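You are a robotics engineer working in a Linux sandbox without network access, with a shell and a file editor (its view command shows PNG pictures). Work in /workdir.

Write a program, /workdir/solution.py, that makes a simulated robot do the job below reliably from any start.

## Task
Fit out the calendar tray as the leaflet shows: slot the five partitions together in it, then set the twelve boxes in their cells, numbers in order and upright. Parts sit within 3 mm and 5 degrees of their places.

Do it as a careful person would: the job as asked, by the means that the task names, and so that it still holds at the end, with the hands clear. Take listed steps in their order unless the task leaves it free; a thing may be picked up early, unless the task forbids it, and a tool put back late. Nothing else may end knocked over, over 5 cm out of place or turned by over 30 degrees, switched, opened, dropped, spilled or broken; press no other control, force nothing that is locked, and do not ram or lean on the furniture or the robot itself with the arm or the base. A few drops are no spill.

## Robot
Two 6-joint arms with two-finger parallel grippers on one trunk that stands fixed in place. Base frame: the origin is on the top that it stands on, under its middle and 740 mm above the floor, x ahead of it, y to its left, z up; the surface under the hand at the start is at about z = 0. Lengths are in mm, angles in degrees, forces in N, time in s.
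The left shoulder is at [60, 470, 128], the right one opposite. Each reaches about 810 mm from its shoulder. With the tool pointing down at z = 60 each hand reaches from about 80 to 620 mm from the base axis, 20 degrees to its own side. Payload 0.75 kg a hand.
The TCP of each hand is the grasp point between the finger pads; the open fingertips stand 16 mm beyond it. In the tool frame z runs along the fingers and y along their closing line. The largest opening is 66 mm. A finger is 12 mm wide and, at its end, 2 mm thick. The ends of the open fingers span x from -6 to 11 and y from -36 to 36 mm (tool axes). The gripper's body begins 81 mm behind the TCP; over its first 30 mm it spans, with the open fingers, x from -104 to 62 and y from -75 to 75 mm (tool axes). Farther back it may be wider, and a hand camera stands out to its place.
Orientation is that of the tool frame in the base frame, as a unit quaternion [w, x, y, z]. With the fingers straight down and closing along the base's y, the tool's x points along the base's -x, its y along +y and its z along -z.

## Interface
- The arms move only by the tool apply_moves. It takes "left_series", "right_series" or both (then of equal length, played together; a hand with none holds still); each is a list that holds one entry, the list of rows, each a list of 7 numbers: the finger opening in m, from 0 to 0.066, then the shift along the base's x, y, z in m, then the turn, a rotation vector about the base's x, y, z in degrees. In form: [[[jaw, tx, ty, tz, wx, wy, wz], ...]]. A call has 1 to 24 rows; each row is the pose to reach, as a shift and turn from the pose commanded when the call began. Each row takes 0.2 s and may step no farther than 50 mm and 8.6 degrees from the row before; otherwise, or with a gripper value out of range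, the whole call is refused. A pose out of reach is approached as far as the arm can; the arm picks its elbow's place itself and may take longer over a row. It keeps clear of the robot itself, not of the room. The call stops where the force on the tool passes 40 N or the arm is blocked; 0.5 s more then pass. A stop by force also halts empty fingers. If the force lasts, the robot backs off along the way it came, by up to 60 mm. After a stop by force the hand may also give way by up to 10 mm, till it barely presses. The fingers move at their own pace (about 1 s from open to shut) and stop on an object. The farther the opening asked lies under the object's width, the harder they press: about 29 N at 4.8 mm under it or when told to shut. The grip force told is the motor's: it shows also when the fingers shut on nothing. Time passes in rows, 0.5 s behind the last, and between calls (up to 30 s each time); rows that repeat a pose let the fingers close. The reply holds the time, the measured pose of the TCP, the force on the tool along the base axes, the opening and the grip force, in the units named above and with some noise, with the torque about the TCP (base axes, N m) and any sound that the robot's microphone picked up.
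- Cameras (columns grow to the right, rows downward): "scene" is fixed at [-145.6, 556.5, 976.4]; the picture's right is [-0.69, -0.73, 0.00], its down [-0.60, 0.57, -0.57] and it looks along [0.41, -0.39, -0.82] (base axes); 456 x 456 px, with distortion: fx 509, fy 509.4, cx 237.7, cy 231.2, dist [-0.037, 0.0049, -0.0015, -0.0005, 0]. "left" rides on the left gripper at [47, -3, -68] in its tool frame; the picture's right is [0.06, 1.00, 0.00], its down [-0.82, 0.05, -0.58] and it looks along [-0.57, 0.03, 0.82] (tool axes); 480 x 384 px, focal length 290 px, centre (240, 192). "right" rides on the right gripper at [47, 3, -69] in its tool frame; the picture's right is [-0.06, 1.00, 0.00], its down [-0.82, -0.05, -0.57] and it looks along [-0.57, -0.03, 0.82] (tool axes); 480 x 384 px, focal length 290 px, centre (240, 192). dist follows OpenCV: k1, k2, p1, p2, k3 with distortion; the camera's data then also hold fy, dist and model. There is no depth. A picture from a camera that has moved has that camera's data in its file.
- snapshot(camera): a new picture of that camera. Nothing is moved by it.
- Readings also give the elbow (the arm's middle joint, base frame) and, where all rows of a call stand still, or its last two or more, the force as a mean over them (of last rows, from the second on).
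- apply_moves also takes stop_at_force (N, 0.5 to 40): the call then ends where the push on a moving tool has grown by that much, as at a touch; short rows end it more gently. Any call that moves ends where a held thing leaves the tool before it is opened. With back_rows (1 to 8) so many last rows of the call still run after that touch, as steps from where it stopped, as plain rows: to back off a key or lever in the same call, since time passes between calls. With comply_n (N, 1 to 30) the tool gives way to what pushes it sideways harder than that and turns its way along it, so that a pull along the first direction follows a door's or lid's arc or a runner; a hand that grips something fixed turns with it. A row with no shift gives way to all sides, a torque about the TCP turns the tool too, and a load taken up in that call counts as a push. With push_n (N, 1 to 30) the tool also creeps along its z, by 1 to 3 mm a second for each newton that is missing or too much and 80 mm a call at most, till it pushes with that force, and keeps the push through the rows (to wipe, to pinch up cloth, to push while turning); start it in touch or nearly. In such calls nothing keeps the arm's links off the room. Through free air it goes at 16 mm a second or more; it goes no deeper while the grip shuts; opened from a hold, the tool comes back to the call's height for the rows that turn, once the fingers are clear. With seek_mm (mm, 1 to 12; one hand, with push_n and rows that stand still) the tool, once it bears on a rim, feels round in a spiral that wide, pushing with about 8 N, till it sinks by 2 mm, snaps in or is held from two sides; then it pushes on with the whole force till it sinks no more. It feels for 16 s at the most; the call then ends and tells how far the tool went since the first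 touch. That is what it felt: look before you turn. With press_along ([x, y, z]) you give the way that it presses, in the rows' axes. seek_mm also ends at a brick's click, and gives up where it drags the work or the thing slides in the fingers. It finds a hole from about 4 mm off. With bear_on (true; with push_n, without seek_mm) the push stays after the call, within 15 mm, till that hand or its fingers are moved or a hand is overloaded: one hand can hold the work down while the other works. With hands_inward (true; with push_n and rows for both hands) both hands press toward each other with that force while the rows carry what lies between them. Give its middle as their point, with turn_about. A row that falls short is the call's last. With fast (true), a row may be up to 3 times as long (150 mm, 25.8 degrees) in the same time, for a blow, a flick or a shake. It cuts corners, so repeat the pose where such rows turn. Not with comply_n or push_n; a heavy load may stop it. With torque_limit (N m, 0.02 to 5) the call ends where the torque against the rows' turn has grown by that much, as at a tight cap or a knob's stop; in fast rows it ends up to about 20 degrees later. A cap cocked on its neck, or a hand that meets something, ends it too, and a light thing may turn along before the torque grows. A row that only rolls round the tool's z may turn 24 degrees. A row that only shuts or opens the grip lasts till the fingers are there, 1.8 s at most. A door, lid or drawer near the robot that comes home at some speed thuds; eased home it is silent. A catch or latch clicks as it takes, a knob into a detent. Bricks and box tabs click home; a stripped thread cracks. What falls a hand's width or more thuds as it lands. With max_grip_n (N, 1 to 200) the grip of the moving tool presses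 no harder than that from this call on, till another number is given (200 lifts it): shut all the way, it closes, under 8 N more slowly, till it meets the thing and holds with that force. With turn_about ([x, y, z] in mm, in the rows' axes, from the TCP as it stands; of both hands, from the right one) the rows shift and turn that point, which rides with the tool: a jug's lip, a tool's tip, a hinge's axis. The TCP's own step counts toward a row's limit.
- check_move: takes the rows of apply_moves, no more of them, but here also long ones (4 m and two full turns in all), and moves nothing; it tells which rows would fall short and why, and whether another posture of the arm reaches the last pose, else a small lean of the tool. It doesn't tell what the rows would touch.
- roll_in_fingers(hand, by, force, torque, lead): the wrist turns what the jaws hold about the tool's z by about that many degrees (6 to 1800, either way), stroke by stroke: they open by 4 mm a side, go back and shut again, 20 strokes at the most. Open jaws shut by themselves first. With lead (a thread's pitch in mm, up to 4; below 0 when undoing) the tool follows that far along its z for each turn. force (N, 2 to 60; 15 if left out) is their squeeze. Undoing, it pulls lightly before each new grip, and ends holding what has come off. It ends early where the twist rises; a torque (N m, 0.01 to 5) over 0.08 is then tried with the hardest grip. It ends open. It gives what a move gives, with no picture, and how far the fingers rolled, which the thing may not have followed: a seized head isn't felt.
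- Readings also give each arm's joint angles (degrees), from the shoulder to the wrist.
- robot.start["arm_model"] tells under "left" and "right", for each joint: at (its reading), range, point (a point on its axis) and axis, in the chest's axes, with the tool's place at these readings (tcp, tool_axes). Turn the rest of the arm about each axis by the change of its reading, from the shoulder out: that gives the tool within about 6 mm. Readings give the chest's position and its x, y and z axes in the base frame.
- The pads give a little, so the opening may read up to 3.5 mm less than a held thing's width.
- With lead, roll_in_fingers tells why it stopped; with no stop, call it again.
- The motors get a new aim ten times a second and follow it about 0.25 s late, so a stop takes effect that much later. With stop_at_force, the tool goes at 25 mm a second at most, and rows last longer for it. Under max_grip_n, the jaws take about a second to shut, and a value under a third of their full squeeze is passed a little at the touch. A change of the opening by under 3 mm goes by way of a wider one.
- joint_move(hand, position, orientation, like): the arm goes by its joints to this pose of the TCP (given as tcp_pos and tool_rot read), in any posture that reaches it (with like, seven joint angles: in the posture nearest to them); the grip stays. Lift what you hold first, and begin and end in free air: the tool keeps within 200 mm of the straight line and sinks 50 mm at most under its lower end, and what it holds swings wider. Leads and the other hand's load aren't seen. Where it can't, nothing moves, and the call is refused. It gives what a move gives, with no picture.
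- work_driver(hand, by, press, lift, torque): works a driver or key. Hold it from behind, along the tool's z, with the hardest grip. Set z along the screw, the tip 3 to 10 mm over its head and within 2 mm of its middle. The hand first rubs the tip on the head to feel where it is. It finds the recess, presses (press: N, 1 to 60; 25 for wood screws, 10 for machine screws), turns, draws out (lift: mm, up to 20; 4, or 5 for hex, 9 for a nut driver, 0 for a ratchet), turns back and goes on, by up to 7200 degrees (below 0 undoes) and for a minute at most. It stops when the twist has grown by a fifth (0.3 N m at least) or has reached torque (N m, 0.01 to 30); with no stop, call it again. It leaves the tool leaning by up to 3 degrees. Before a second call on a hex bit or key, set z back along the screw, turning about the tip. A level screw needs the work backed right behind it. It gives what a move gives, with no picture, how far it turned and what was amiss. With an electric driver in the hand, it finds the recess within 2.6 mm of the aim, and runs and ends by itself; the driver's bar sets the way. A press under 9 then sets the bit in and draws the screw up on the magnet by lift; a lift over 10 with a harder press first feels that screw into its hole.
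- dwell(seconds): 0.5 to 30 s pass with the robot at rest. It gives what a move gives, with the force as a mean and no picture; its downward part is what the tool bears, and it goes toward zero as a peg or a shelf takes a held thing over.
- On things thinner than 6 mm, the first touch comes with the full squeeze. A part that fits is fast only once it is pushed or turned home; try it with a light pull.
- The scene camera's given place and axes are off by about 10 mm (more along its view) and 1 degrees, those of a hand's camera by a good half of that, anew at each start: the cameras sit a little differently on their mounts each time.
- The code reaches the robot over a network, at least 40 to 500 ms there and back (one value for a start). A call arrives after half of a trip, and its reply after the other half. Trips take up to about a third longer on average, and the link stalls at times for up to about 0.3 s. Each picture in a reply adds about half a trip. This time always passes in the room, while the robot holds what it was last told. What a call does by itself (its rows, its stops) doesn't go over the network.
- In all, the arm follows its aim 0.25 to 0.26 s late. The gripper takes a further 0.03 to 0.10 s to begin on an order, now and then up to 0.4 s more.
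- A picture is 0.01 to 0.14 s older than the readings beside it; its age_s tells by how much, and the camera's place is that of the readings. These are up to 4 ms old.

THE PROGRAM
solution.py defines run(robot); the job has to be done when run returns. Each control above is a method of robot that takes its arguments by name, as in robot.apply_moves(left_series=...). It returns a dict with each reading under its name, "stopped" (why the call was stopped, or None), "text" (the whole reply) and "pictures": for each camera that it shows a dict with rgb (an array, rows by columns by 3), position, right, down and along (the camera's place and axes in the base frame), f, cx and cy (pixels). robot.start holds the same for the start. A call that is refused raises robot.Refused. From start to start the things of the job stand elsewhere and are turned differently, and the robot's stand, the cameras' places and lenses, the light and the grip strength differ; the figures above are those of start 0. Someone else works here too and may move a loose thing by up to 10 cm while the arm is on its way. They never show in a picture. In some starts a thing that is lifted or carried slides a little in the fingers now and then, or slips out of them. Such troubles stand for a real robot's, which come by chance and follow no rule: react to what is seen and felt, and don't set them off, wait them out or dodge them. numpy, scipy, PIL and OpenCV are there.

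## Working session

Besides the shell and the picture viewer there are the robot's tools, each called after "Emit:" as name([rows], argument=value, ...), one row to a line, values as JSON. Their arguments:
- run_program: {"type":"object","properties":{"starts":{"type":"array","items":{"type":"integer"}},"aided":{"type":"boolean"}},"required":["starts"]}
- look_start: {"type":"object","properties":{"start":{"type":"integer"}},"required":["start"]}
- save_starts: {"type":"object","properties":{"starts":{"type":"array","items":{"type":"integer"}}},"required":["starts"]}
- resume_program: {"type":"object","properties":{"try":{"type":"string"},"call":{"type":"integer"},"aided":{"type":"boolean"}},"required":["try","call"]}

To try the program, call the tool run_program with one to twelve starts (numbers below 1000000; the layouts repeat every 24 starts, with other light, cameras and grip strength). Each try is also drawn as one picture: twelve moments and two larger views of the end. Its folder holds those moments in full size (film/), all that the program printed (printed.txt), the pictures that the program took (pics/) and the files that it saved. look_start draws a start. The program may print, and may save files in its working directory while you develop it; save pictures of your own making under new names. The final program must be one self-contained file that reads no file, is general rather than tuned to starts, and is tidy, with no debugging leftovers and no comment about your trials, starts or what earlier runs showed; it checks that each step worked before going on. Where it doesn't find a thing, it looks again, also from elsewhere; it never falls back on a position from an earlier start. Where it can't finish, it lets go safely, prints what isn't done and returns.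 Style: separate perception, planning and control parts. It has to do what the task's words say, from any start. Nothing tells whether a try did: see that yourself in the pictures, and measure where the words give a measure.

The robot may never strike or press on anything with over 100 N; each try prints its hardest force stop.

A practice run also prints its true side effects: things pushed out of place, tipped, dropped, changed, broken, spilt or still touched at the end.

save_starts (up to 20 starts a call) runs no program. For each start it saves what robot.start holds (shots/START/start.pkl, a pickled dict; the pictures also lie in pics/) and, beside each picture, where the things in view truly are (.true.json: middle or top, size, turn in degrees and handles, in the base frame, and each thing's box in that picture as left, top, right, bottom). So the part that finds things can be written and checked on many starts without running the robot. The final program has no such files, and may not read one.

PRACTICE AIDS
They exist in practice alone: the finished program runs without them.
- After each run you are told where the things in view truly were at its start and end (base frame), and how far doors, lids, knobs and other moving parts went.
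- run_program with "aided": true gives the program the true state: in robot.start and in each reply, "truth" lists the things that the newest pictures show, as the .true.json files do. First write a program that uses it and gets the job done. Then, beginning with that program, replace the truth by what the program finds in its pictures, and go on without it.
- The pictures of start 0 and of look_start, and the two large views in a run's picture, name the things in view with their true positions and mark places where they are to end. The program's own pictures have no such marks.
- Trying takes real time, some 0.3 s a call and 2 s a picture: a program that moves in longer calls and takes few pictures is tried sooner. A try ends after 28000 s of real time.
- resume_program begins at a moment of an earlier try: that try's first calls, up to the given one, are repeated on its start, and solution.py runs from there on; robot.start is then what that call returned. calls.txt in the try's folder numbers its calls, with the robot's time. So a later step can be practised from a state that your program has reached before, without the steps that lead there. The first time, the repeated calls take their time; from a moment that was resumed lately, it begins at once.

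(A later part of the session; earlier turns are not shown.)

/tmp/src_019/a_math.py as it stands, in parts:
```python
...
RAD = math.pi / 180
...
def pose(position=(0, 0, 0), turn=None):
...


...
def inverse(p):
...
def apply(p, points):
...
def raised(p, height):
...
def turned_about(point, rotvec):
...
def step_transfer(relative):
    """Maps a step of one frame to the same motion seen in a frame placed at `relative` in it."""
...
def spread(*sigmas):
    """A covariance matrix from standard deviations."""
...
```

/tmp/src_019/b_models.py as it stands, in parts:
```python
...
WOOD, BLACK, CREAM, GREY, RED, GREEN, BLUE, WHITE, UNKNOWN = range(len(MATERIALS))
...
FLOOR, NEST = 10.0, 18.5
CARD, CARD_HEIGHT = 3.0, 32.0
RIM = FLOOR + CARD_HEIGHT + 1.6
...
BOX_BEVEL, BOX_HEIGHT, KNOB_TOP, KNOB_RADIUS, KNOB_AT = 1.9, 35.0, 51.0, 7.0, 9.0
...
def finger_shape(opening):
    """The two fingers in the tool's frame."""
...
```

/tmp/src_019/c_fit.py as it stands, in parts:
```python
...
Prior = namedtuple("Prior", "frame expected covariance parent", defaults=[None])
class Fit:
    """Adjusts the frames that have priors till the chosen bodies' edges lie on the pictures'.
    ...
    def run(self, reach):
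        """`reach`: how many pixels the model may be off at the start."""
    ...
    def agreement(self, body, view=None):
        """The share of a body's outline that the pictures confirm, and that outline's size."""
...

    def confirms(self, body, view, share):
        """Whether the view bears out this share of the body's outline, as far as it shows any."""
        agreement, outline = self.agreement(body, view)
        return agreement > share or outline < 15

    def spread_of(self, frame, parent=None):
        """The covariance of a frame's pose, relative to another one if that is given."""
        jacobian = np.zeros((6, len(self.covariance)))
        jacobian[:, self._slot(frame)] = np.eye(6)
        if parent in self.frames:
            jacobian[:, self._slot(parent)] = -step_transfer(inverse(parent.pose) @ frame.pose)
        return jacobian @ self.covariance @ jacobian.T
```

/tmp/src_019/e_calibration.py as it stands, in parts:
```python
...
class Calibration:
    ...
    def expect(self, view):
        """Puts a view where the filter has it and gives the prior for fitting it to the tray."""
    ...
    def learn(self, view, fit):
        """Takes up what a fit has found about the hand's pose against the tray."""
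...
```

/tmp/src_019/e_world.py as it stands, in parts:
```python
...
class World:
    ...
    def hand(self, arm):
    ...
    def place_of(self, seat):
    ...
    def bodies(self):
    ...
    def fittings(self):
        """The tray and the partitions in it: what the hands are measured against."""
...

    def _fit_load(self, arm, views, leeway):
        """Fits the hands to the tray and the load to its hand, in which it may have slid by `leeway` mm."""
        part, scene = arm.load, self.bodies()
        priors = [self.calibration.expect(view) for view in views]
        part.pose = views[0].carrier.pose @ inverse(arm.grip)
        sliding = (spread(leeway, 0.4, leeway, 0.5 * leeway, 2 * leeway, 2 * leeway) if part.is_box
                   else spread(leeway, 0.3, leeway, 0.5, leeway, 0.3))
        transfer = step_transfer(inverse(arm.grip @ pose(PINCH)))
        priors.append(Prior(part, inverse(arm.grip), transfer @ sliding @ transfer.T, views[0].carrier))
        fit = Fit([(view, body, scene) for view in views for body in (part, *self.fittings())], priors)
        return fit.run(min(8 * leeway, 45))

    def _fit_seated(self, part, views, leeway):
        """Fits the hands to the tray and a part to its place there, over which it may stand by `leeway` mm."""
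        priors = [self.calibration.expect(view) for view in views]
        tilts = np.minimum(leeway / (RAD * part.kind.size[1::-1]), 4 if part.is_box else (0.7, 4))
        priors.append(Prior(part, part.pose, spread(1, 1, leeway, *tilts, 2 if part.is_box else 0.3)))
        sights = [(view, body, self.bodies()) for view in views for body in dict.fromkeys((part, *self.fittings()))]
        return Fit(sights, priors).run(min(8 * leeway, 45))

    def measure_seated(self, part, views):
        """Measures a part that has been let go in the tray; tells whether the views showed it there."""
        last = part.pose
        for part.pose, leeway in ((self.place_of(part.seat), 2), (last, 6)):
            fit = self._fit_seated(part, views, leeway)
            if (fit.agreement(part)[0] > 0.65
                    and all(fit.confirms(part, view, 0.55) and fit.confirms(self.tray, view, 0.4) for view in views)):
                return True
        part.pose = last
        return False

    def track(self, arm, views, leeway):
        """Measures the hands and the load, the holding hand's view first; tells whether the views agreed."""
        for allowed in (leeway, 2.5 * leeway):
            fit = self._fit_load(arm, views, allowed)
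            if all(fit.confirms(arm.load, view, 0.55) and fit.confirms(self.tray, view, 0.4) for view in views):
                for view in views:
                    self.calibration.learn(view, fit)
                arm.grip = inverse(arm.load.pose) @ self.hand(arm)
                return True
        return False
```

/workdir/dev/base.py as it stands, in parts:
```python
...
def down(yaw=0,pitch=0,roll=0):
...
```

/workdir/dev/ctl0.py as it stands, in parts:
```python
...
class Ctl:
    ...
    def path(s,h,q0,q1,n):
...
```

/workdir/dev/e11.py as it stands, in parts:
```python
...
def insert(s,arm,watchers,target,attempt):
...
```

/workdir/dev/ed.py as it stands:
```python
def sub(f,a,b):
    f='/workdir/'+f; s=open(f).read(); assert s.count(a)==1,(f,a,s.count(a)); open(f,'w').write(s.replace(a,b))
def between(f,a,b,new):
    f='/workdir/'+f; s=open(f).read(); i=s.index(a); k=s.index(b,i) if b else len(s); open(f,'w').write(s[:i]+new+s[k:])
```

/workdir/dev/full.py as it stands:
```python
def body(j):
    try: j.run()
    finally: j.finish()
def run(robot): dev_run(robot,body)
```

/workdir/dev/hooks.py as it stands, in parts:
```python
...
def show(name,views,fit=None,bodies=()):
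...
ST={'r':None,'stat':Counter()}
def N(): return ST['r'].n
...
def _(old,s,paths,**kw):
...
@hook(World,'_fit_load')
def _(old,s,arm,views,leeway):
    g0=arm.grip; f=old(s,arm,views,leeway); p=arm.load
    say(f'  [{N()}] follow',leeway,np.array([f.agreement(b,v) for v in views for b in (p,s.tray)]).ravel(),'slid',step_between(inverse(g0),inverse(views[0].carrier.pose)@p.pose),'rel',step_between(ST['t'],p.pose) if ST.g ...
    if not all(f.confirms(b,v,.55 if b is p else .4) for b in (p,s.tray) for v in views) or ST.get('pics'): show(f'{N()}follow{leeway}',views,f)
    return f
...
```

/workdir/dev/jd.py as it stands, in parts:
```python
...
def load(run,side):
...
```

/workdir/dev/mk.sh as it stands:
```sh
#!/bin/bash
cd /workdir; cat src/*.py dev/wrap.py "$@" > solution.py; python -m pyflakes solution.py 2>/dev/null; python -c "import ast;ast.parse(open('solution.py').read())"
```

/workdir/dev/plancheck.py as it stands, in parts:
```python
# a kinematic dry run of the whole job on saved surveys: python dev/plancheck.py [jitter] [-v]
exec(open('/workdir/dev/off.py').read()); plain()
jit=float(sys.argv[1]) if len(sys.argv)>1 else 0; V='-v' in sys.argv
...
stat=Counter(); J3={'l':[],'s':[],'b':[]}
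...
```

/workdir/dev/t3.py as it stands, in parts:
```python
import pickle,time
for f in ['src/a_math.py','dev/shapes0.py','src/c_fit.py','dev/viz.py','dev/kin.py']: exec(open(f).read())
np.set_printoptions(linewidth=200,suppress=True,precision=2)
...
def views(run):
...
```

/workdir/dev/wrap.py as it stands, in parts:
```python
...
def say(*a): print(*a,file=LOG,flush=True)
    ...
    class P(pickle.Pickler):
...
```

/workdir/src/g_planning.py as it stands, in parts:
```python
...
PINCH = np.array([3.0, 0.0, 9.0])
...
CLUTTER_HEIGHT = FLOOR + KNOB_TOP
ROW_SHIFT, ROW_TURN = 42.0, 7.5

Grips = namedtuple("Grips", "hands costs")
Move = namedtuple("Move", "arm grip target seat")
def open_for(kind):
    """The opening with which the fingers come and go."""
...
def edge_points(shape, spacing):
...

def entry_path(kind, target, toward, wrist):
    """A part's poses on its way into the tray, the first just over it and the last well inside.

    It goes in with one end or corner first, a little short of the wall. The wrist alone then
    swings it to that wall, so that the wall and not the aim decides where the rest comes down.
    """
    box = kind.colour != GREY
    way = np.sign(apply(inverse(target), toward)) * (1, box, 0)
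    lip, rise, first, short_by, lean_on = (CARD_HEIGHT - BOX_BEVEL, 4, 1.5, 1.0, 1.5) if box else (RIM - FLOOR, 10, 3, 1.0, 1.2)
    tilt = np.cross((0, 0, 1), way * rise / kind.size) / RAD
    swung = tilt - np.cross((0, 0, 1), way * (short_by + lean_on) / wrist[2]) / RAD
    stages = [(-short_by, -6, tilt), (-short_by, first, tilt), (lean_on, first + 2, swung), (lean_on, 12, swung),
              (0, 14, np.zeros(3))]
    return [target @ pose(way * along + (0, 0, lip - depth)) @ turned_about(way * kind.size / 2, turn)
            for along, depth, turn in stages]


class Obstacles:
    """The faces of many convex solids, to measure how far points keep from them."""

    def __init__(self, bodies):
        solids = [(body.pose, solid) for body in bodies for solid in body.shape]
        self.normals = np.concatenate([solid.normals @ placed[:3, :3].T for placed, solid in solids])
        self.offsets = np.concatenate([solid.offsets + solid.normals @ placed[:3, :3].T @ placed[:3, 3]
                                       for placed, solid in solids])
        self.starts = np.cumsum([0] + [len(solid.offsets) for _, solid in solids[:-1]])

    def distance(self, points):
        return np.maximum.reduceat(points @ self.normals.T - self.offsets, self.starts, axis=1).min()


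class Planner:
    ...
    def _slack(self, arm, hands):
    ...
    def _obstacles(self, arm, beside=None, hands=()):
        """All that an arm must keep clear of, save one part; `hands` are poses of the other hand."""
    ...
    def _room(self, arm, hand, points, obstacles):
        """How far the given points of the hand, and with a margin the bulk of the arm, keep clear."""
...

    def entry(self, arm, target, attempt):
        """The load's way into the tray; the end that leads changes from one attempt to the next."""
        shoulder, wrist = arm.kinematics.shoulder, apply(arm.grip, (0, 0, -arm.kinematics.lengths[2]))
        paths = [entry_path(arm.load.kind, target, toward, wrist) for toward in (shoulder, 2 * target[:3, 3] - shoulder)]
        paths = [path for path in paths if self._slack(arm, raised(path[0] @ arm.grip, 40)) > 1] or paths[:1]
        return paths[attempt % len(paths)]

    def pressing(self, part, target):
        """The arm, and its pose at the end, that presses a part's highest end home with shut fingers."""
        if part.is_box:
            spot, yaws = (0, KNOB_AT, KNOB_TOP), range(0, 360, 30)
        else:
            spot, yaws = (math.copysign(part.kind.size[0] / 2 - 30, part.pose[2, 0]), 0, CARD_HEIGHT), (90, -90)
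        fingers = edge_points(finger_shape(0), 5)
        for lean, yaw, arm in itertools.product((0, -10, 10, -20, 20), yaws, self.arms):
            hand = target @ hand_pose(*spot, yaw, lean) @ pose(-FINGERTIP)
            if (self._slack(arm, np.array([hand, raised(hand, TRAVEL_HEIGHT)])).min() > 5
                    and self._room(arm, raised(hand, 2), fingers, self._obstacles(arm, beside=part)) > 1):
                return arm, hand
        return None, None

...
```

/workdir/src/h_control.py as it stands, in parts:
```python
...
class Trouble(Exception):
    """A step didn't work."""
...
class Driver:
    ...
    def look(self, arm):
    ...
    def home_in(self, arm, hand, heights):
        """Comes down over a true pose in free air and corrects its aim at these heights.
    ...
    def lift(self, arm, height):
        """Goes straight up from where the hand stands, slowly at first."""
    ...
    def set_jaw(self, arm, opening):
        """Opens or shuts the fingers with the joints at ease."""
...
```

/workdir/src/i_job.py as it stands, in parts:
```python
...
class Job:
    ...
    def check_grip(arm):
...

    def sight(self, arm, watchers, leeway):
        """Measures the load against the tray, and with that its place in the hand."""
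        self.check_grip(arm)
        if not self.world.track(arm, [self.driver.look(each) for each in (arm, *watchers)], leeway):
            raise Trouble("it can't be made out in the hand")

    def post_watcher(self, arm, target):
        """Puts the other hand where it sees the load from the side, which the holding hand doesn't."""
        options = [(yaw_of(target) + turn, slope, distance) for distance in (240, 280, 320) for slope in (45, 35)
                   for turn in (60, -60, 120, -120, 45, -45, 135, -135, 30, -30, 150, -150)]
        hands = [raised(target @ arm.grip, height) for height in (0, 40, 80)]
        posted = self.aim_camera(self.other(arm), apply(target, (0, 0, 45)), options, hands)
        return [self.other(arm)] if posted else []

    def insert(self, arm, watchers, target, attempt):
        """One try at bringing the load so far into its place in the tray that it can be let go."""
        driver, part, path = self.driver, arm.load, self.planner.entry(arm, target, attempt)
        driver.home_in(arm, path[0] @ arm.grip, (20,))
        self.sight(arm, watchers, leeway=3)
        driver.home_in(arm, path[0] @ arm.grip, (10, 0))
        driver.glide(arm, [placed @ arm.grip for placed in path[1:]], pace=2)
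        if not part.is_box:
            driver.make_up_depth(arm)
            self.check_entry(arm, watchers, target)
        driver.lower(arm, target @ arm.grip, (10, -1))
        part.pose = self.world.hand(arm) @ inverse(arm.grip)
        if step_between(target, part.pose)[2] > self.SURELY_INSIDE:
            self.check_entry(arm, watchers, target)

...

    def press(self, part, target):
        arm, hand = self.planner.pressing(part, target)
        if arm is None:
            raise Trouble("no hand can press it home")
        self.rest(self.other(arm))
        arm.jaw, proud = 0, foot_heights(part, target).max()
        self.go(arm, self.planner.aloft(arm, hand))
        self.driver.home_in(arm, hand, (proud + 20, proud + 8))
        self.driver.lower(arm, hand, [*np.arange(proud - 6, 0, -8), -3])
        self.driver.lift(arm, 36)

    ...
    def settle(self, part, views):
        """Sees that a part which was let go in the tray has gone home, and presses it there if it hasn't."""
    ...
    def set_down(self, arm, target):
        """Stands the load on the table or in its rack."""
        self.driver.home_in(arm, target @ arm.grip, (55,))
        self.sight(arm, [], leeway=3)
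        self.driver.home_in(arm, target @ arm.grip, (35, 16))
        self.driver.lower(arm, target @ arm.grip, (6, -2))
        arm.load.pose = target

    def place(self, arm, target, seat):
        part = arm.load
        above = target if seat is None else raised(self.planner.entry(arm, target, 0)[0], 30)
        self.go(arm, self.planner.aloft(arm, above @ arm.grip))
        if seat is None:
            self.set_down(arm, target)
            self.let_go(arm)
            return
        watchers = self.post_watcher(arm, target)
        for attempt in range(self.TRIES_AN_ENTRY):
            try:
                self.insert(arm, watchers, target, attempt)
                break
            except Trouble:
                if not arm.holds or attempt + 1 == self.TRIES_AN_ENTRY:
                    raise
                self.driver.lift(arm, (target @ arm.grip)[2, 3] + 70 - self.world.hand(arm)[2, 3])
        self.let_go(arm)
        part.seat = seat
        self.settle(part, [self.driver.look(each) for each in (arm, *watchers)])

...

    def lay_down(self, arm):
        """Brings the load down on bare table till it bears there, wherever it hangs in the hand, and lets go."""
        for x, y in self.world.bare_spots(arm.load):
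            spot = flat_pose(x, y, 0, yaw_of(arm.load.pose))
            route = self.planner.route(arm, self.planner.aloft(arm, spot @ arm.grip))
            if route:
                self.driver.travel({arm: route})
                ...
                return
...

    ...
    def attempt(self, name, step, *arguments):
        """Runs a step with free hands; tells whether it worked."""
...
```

```bash
cd /workdir && rm -rf /tmp/src_021 && cp -r src /tmp/src_021 && cat > /tmp/p1.py <<'E'
import sys; sys.path.insert(0,'/workdir/dev')
from ed import *
between('src/g_planning.py','def entry_path','class Obstacles','''def entry_path(kind, target, toward, wrist):
    """A part's poses on its way into the tray, the first just over it and the last well inside.

    It goes in with one end or corner first, a little short of the wall. The wrist alone then
    swings it to that wall, so that the wall and not the aim decides where the rest comes down.
    A partition also sways as it sinks, so that its other end finds its groove.
    """
    box = kind.colour != GREY
    way = np.sign(apply(inverse(target), toward)) * (1, box, 0)
    lip, rise, first, lean_on = (CARD_HEIGHT - BOX_BEVEL, 4, 1.5, 1.5) if box else (RIM - FLOOR, 10, 3, 1.2)
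    tilt = np.cross((0, 0, 1), way * rise / kind.size) / RAD
    swung = tilt - np.cross((0, 0, 1), way * (SHORT_OF_WALL + lean_on) / wrist[2]) / RAD
    stages = [(-SHORT_OF_WALL, 0, -6, tilt), (-SHORT_OF_WALL, 0, first, tilt), (lean_on, 0, first + 2, swung)]
    if box:
        stages += [(lean_on, 0, 12, swung), (0, 0, 14, np.zeros(3))]
    else:
        stages += [(lean_on, aside, depth, swung + (aside / wrist[2] / RAD, 0, 0))
                   for aside, depth in zip([SWAY, -SWAY] * 4 + [0], np.linspace(6, 15, 9))]
    return [target @ pose(way * along + (0, aside, lip - depth)) @ turned_about(way * kind.size / 2, turn)
            for along, aside, depth, turn in stages]


''')
sub('src/g_planning.py','ROW_SHIFT, ROW_TURN = 42.0, 7.5\n','ROW_SHIFT, ROW_TURN = 42.0, 7.5\nSHORT_OF_WALL, SWAY = 1.0, 3.5\n')
between('src/g_planning.py','    def entry(self','    def pressing','''    def reaches(self, arm, places):
        """Whether an arm can bring its load, as it sits in the fingers, to all these places."""
        return self._slack(arm, np.array(places) @ arm.grip).min() > 0

    def entry(self, arm, target, attempt):
        """The load's way into the tray; the end near the shoulder leads, save in every third attempt."""
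        shoulder, wrist = arm.kinematics.shoulder, apply(arm.grip, (0, 0, -arm.kinematics.lengths[2]))
        near, far = (entry_path(arm.load.kind, target, toward, wrist)
                     for toward in (shoulder, 2 * target[:3, 3] - shoulder))
        return far if attempt % 3 == 2 and self.reaches(arm, [raised(far[0], 40), *far]) else near

''')
between('src/c_fit.py','    def confirms','    def spread_of','''    def confirms(self, part, tray):
        """Whether the views bear out a part on the whole, and each of them it and the tray, as far as it shows them."""
        ratings = [self.agreement(body, view) for view, body, _ in self.sights if body in (part, tray)]
        return self.agreement(part)[0] > 0.6 and all(share > 0.42 or outline < 30 for share, outline in ratings)

''')
between('src/e_world.py','    def _fit_load','    def _fit_seated','''    def _fit_load(self, arm, views, leeway, swing):
        """Fits the hands to the tray and the load to its hand, in which it may have swung, and slid by `leeway` mm."""
        part, scene = arm.load, self.bodies()
        priors = [self.calibration.expect(view) for view in views]
        held = turned_about(PINCH, (0, swing, 0)) @ inverse(arm.grip)
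        part.pose = views[0].carrier.pose @ held
        sliding = (spread(leeway, 0.4, leeway, 0.5 * leeway, 2 * leeway, 2 * leeway) if part.is_box
                   else spread(leeway, 0.3, leeway, 0.5, leeway, 0.3))
        transfer = step_transfer(pose(-PINCH) @ held)
        priors.append(Prior(part, held, transfer @ sliding @ transfer.T, views[0].carrier))
        fit = Fit([(view, body, scene) for view in views for body in (part, *self.fittings())], priors)
        return fit.run(min(8 * leeway, 45))

''')
between('src/e_world.py','    def measure_seated',None,'''    def measure_seated(self, part, views):
        """Measures a part that has been let go in the tray; tells whether the views showed it there."""
        last = part.pose
        for part.pose, leeway in ((self.place_of(part.seat), 2), (last, 6)):
            fit = self._fit_seated(part, views, leeway)
            if fit.agreement(part)[0] > 0.65 and fit.confirms(part, self.tray):
                return True
        part.pose = last
        return False

    def track(self, arm, views):
        """Measures the hands and the load, the holding hand's view first; tells whether the views agreed."""
        for leeway, swing in ((3, 0), (7, 0), (7, 15), (7, -15)):
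            fit = self._fit_load(arm, views, leeway, swing)
            if fit.confirms(arm.load, self.tray):
                for view in views:
                    self.calibration.learn(view, fit)
                arm.grip = inverse(arm.load.pose) @ self.hand(arm)
                return True
        arm.load.pose = self.hand(arm) @ inverse(arm.grip)
        return False
''')
E
python /tmp/p1.py; grep -n "confirms" src/*.py dev/hooks.py | cut -c1-120
```

```text
src/c_fit.py:331:    def confirms(self, part, tray):
src/e_world.py:145:            if fit.agreement(part)[0] > 0.65 and fit.confirms(part, self.tray):
src/e_world.py:154:            if fit.confirms(arm.load, self.tray):
dev/hooks.py:19:    if not all(f.confirms(b,v,.55 if b is p else .4) for b in (p,s.tray) for v in views) or ST.get('pics
dev/hooks.py:49:    if not sits_at(p,t) or f.agreement(p)[0]<.65 or not all(f.confirms(b,v,.55 if b is p else .4) for b 
```

```bash
cd /workdir && cat > /tmp/p2.py <<'E'
import sys; sys.path.insert(0,'/workdir/dev')
from ed import *
between('src/g_planning.py','    def reaches','    def pressing','''    def can_place(self, arm, target):
        """Whether an arm can bring its load to a place, as it now sits in the fingers."""
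        hand, fingers = target @ arm.grip, edge_points(finger_shape(arm.opening), 5)
        return (self._slack(arm, np.array([hand, raised(hand, 40)])).min() > -3
                and self._room(arm, hand, fingers, self._obstacles(arm)) > -2)

    def entry(self, arm, target, attempt):
        """The load's way into the tray; the end near the shoulder leads, save in every third attempt."""
        shoulder, wrist = arm.kinematics.shoulder, apply(arm.grip, (0, 0, -arm.kinematics.lengths[2]))
        near, far = (entry_path(arm.load.kind, target, toward, wrist)
                     for toward in (shoulder, 2 * target[:3, 3] - shoulder))
        return far if attempt % 3 == 2 and self._slack(arm, raised(far[0] @ arm.grip, 40)) > 1 else near

''')
between('src/i_job.py','    def sight','    def post_watcher','''    def sight(self, arm, watchers):
        """Measures the load against the tray, and with that its place in the hand."""
        self.check_grip(arm)
        if not self.world.track(arm, [self.driver.look(each) for each in (arm, *watchers)]):
            raise Trouble("it can't be made out in the hand")

    def take_aim(self, arm, watchers, target):
        self.sight(arm, watchers)
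        if not self.planner.can_place(arm, target):
            raise Trouble("it hangs askew in the fingers")

''')
sub('src/i_job.py','''        self.sight(arm, watchers, leeway=3)
        driver.home_in(arm, path[0]''','''        self.take_aim(arm, watchers, target)
        driver.home_in(arm, path[0]''')
sub('src/i_job.py','''        self.sight(arm, watchers, leeway=3)
        if not has''','''        self.sight(arm, watchers)
        if not has''')
sub('src/i_job.py','self.sight(arm, [], leeway=3)','self.take_aim(arm, [], target)')
sub('src/i_job.py','''    def press(self, part''','''    def enter(self, arm, watchers, target):
        """Tries again and again till the load is in its place, or has left the fingers there."""
        for attempt in range(self.TRIES_AN_ENTRY):
            try:
                return self.insert(arm, watchers, target, attempt)
            except Trouble:
                if not arm.holds:
                    return
                self.driver.lift(arm, (target @ arm.grip)[2, 3] + 70 - self.world.hand(arm)[2, 3])
                if not self.planner.can_place(arm, target):
                    break
        raise Trouble("it won't go in")

    def press(self, part''')
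between('src/i_job.py','        watchers = self.post_watcher(arm, target)','    def lay_down','''        watchers = self.post_watcher(arm, target)
        self.enter(arm, watchers, target)
        part.seat = seat
        self.let_go(arm)
        self.settle(part, [self.driver.look(each) for each in (arm, *watchers)])

    def let_go(self, arm):
        opening, arm.load, arm.meant = open_for(arm.load.kind), None, arm.read
        self.driver.set_jaw(arm, opening)
        self.driver.lift(arm, 36)

''')
sub('dev/hooks.py','''def _(old,s,arm,views,leeway):
    g0=arm.grip; f=old(s,arm,views,leeway); p=arm.load
    say(f'  [{N()}] follow',leeway,''','''def _(old,s,arm,views,leeway,swing):
    g0=arm.grip; f=old(s,arm,views,leeway,swing); p=arm.load
    say(f'  [{N()}] follow',leeway+swing/100,''')
sub('dev/hooks.py',"if not all(f.confirms(b,v,.55 if b is p else .4) for b in (p,s.tray) for v in views) or ST.get('pics'): show(f'{N()}follow{leeway}',views,f)","if not f.confirms(p,s.tray) and not swing or ST.get('pics'): show(f'{N()}follow{leeway}',views,f)\n    if not f.confirms(p,s.tray): ST['stat']['unsure']+=1")
sub('dev/hooks.py',"not all(f.confirms(b,v,.55 if b is p else .4) for b in (p,s.tray) for v in views) or","not f.confirms(p,s.tray) or")
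E
python /tmp/p2.py; cat dev/plancheck.py | head -70
```

```text
# a kinematic dry run of the whole job on saved surveys: python dev/plancheck.py [jitter] [-v]
exec(open('/workdir/dev/off.py').read()); plain()
jit=float(sys.argv[1]) if len(sys.argv)>1 else 0; V='-v' in sys.argv
import json
TR=json.load(open('dev/truth.json')); NUM='one two three four five six seven eight nine ten eleven twelve'.split()
class Ideal:
    def __init__(s,j): s.j=j
    def travel(s,routes):
        for a,r in routes.items(): put(s.j,a,r[-1])
def put(j,a,hand): a.read=a.kinematics.forward(j.world.calibration.joints(a.side,hand)); assert not np.isnan(a.read).any()
stat=Counter(); J3={'l':[],'s':[],'b':[]}
files=sorted(glob.glob('runs/01[89]_start*/ck_survey.pkl'),key=lambda f:int(f.split('start')[1].split('/')[0]))
if '-h' in sys.argv: files=files[::2]
if os.environ.get('S'): files=[f for f in files if f.split('start')[1].split('/')[0] in os.environ['S'].split(',')]
def why(j,arm,goal):
    P=j.planner; kin,start,points=arm.kinematics,j.world.hand(arm),P._carried_points(arm); obstacles=P._obstacles(arm,hands=[j.world.hand(j.other(arm))])
    print(arm.side,arm.load and arm.load.kind.name,'from',start[:3,3],kin.solve(start),'to',goal[:3,3],kin.solve(goal),P._slack(arm,goal))
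    for extra,by_hub in itertools.product((0,70),(False,True)):
        first,last=(kin.within_reach(P.aloft(arm,h,TRAVEL_HEIGHT+extra)) for h in (start,raised(goal,10)))
        corners=[first,*(P._at_hub(arm,h) for h in (first,last) if by_hub),last]
        over=[kin.within_reach(h) for a,b in zip(corners,corners[1:]) for h in in_rows(lambda s:kin.sweep(a,b,s))]
        print(' ',extra,by_hub,round(P._room(arm,first,points,obstacles)),round(P._slack(arm,np.array(over)).min()),np.round([P._room(arm,h,points,obstacles) for h in over]).astype(int))
oldgo=Job.go
def go(s,arm,goal):
    try: oldgo(s,arm,goal)
    except Trouble:
        if V: why(s,arm,goal)
        raise
Job.go=go
for f in files:
    n,j=undump(f); j.planner=P=Planner(j.arms,j.world); W=j.world; j.driver=Ideal(j); out=[]; rng=np.random.default_rng(len(f)+int(jit))
    seen=W.parts; W.parts=[Part(LONG if t['name'][0]=='l' else SHORT if t['name'][0]=='s' else BOXES[NUM.index(t['name'].split()[1])],flat_pose(*t['centre'][:2],t['foot_top_z'][0],t['yaw'])) for t in TR[f.split('start')[1].split('/')[0]] if t['name'].endswith(('box','partition'))]
    W.parts+=[p for p in seen if min(np.linalg.norm(p.pose[:2,3]-q.pose[:2,3]) for q in W.parts)>22 and not any(overlap(p,q) for q in W.parts)]
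    if len(W.parts)!=17 or len({p.kind for p in W.parts})!=14: print(f,'parts',len(W.parts),[k.name for k in KINDS if not any(p.kind is k for p in W.parts)])
    for kind in (LONG,LONG,SHORT,SHORT,SHORT,*BOXES):
        if '-p' in sys.argv and kind.colour!=GREY: break
        if not any(p.kind is kind for p in W.loose()): continue
        try:
            part=min([p for p in W.loose() if p.kind is kind],key=P.awkwardness)
            if jit and part.is_box:
                for _ in range(50):
                    d=rng.uniform(-jit,jit,2); new=shifted(part.pose,(*d,0))@flat_pose(0,0,0,rng.uniform(-30,30))
                    if np.hypot(*d)<jit and Obstacles(W.others(part)+W.surroundings()).distance(new[None,:3,3]+(0,0,10))>40: part.pose=new; break
            seat=max(W.free_seats([kind]),key=lambda s:np.linalg.norm(W.place_of(s)[:2,3]-part.pose[:2,3]))
            while part.seat is not seat:
                m=P.next_move(part,seat)
                if m is None: raise Trouble('no move')
                a=m.arm; j.rest(j.other(a)); a.opening=66; j.go(a,P.aloft(a,part.pose@m.grip)); put(j,a,raised(part.pose@m.grip,36))
                a.load,a.grip,a.opening=part,m.grip,(12.4 if part.is_box else 2.4); part.seat=None
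                above=m.target if m.seat is None else raised(P.entry(a,m.target,0)[0],30)
                j.go(a,P.aloft(a,above@a.grip))
                w=j.post_watcher(a,m.target) if m.seat else [1]
                put(j,a,m.target@m.grip); e=a.joints[2]; put(j,a,raised(m.target@m.grip,36)); a.load=None; a.opening=open_for(kind); part.pose,part.seat=m.target,m.seat
                if m.seat: J3[kind.name[0]].append(e)
                stat['legs']+=1; stat['stop'+kind.name[0]]+=m.seat is not seat; stat['nowatch']+=not w
                if not part.is_box: out.append(f"{kind.name[0]}{a.side[0]}{apply(m.grip,PINCH)[0]:.0f}/{180-tilt_of(m.grip):.0f}:{e:.0f}"+('' if w else '!'))
        except Trouble as t: print(f,kind.name,t); stat['trouble']+=1; [setattr(a,'load',None) for a in j.arms]; W.parts.remove(part)
    if V: print(f[5:16],W.tray.pose[:2,3].round(),*out)
print(dict(stat),{k:np.percentile(v,(0,10,50)).round() for k,v in J3.items() if v})
```

```bash
cd /workdir && python - <<'E'
import sys; sys.path.insert(0,'/workdir/dev')
from ed import *
sub('dev/plancheck.py',"                w=j.post_watcher","                stat['askew']+=not P.can_place(a,m.target)\n                w=j.post_watcher")
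E
time python dev/plancheck.py 100 2>&1 | tail -8; dev/mk.sh dev/hooks.py dev/full.py
```

```text
runs/018_start5/ck_survey.pkl parts 18 []
runs/019_start13/ck_survey.pkl box 5 there is no free way
runs/019_start16/ck_survey.pkl parts 18 []
{'askew': 0, 'legs': 454, 'stopl': 0, 'nowatch': 2, 'stops': 18, 'stopb': 29, 'trouble': 1} {'l': array([52., 60., 69.]), 's': array([56., 59., 75.]), 'b': array([54., 59., 69.])}
real	1m55.823s
user	1m44.155s
sys	0m6.058s
```

```bash
cd /workdir && S=13 python dev/plancheck.py 100 -v 2>&1 | cut -c1-220 | tail -12; cat src/*.py > /tmp/plain.py
```

```text
left None from [240.25 -32.94 190.42] [ 80.27  18.72  79.54 -32.25  60.38  61.33] to [-23.61 127.99  98.06] [105.83   5.9  108.36  -3.95  69.15 -46.09] 56.449940418929614
  0 False 29 52 [ 15   6  -2  -5  -8 -16 -27 -27 -21 -12  -7  -7 -10 -17 -21 -16  -7   8]
  0 True 29 32 [ 59  87 110 110 109 109 116 116 125 117 105 110 115 120 123 124 121 118 116 114 112 108 104 102 100  86  82  78  75  72  60  28  16   0 -19 -17 -10   8]
  70 False 29 44 [ 15   5  -2  -7  -9 -18 -29 -28 -23 -13  -7  -7 -10 -17 -21 -16  -7   8]
  70 True 29 32 [ 59  87 110 110 109 109 116 116 125 117 105 111 116 122 128 125 122 119 117 116 114 112 108 106 104  99  96  95  96  96  97  80  39  23  12 -14 -24 -14   8]
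runs/019_start13/ck_survey.pkl box 5 there is no free way
019_start13 [330. -30.] ll0/10:68 ll0/15:64 sr0/10:56 sr0/5:74 sr0/5:90
{'askew': 0, 'legs': 16, 'stopl': 0, 'nowatch': 0, 'stops': 0, 'stopb': 0, 'trouble': 1} {'l': array([64., 65., 66.]), 's': array([56., 59., 74.]), 'b': array([58., 61., 67.])}
```

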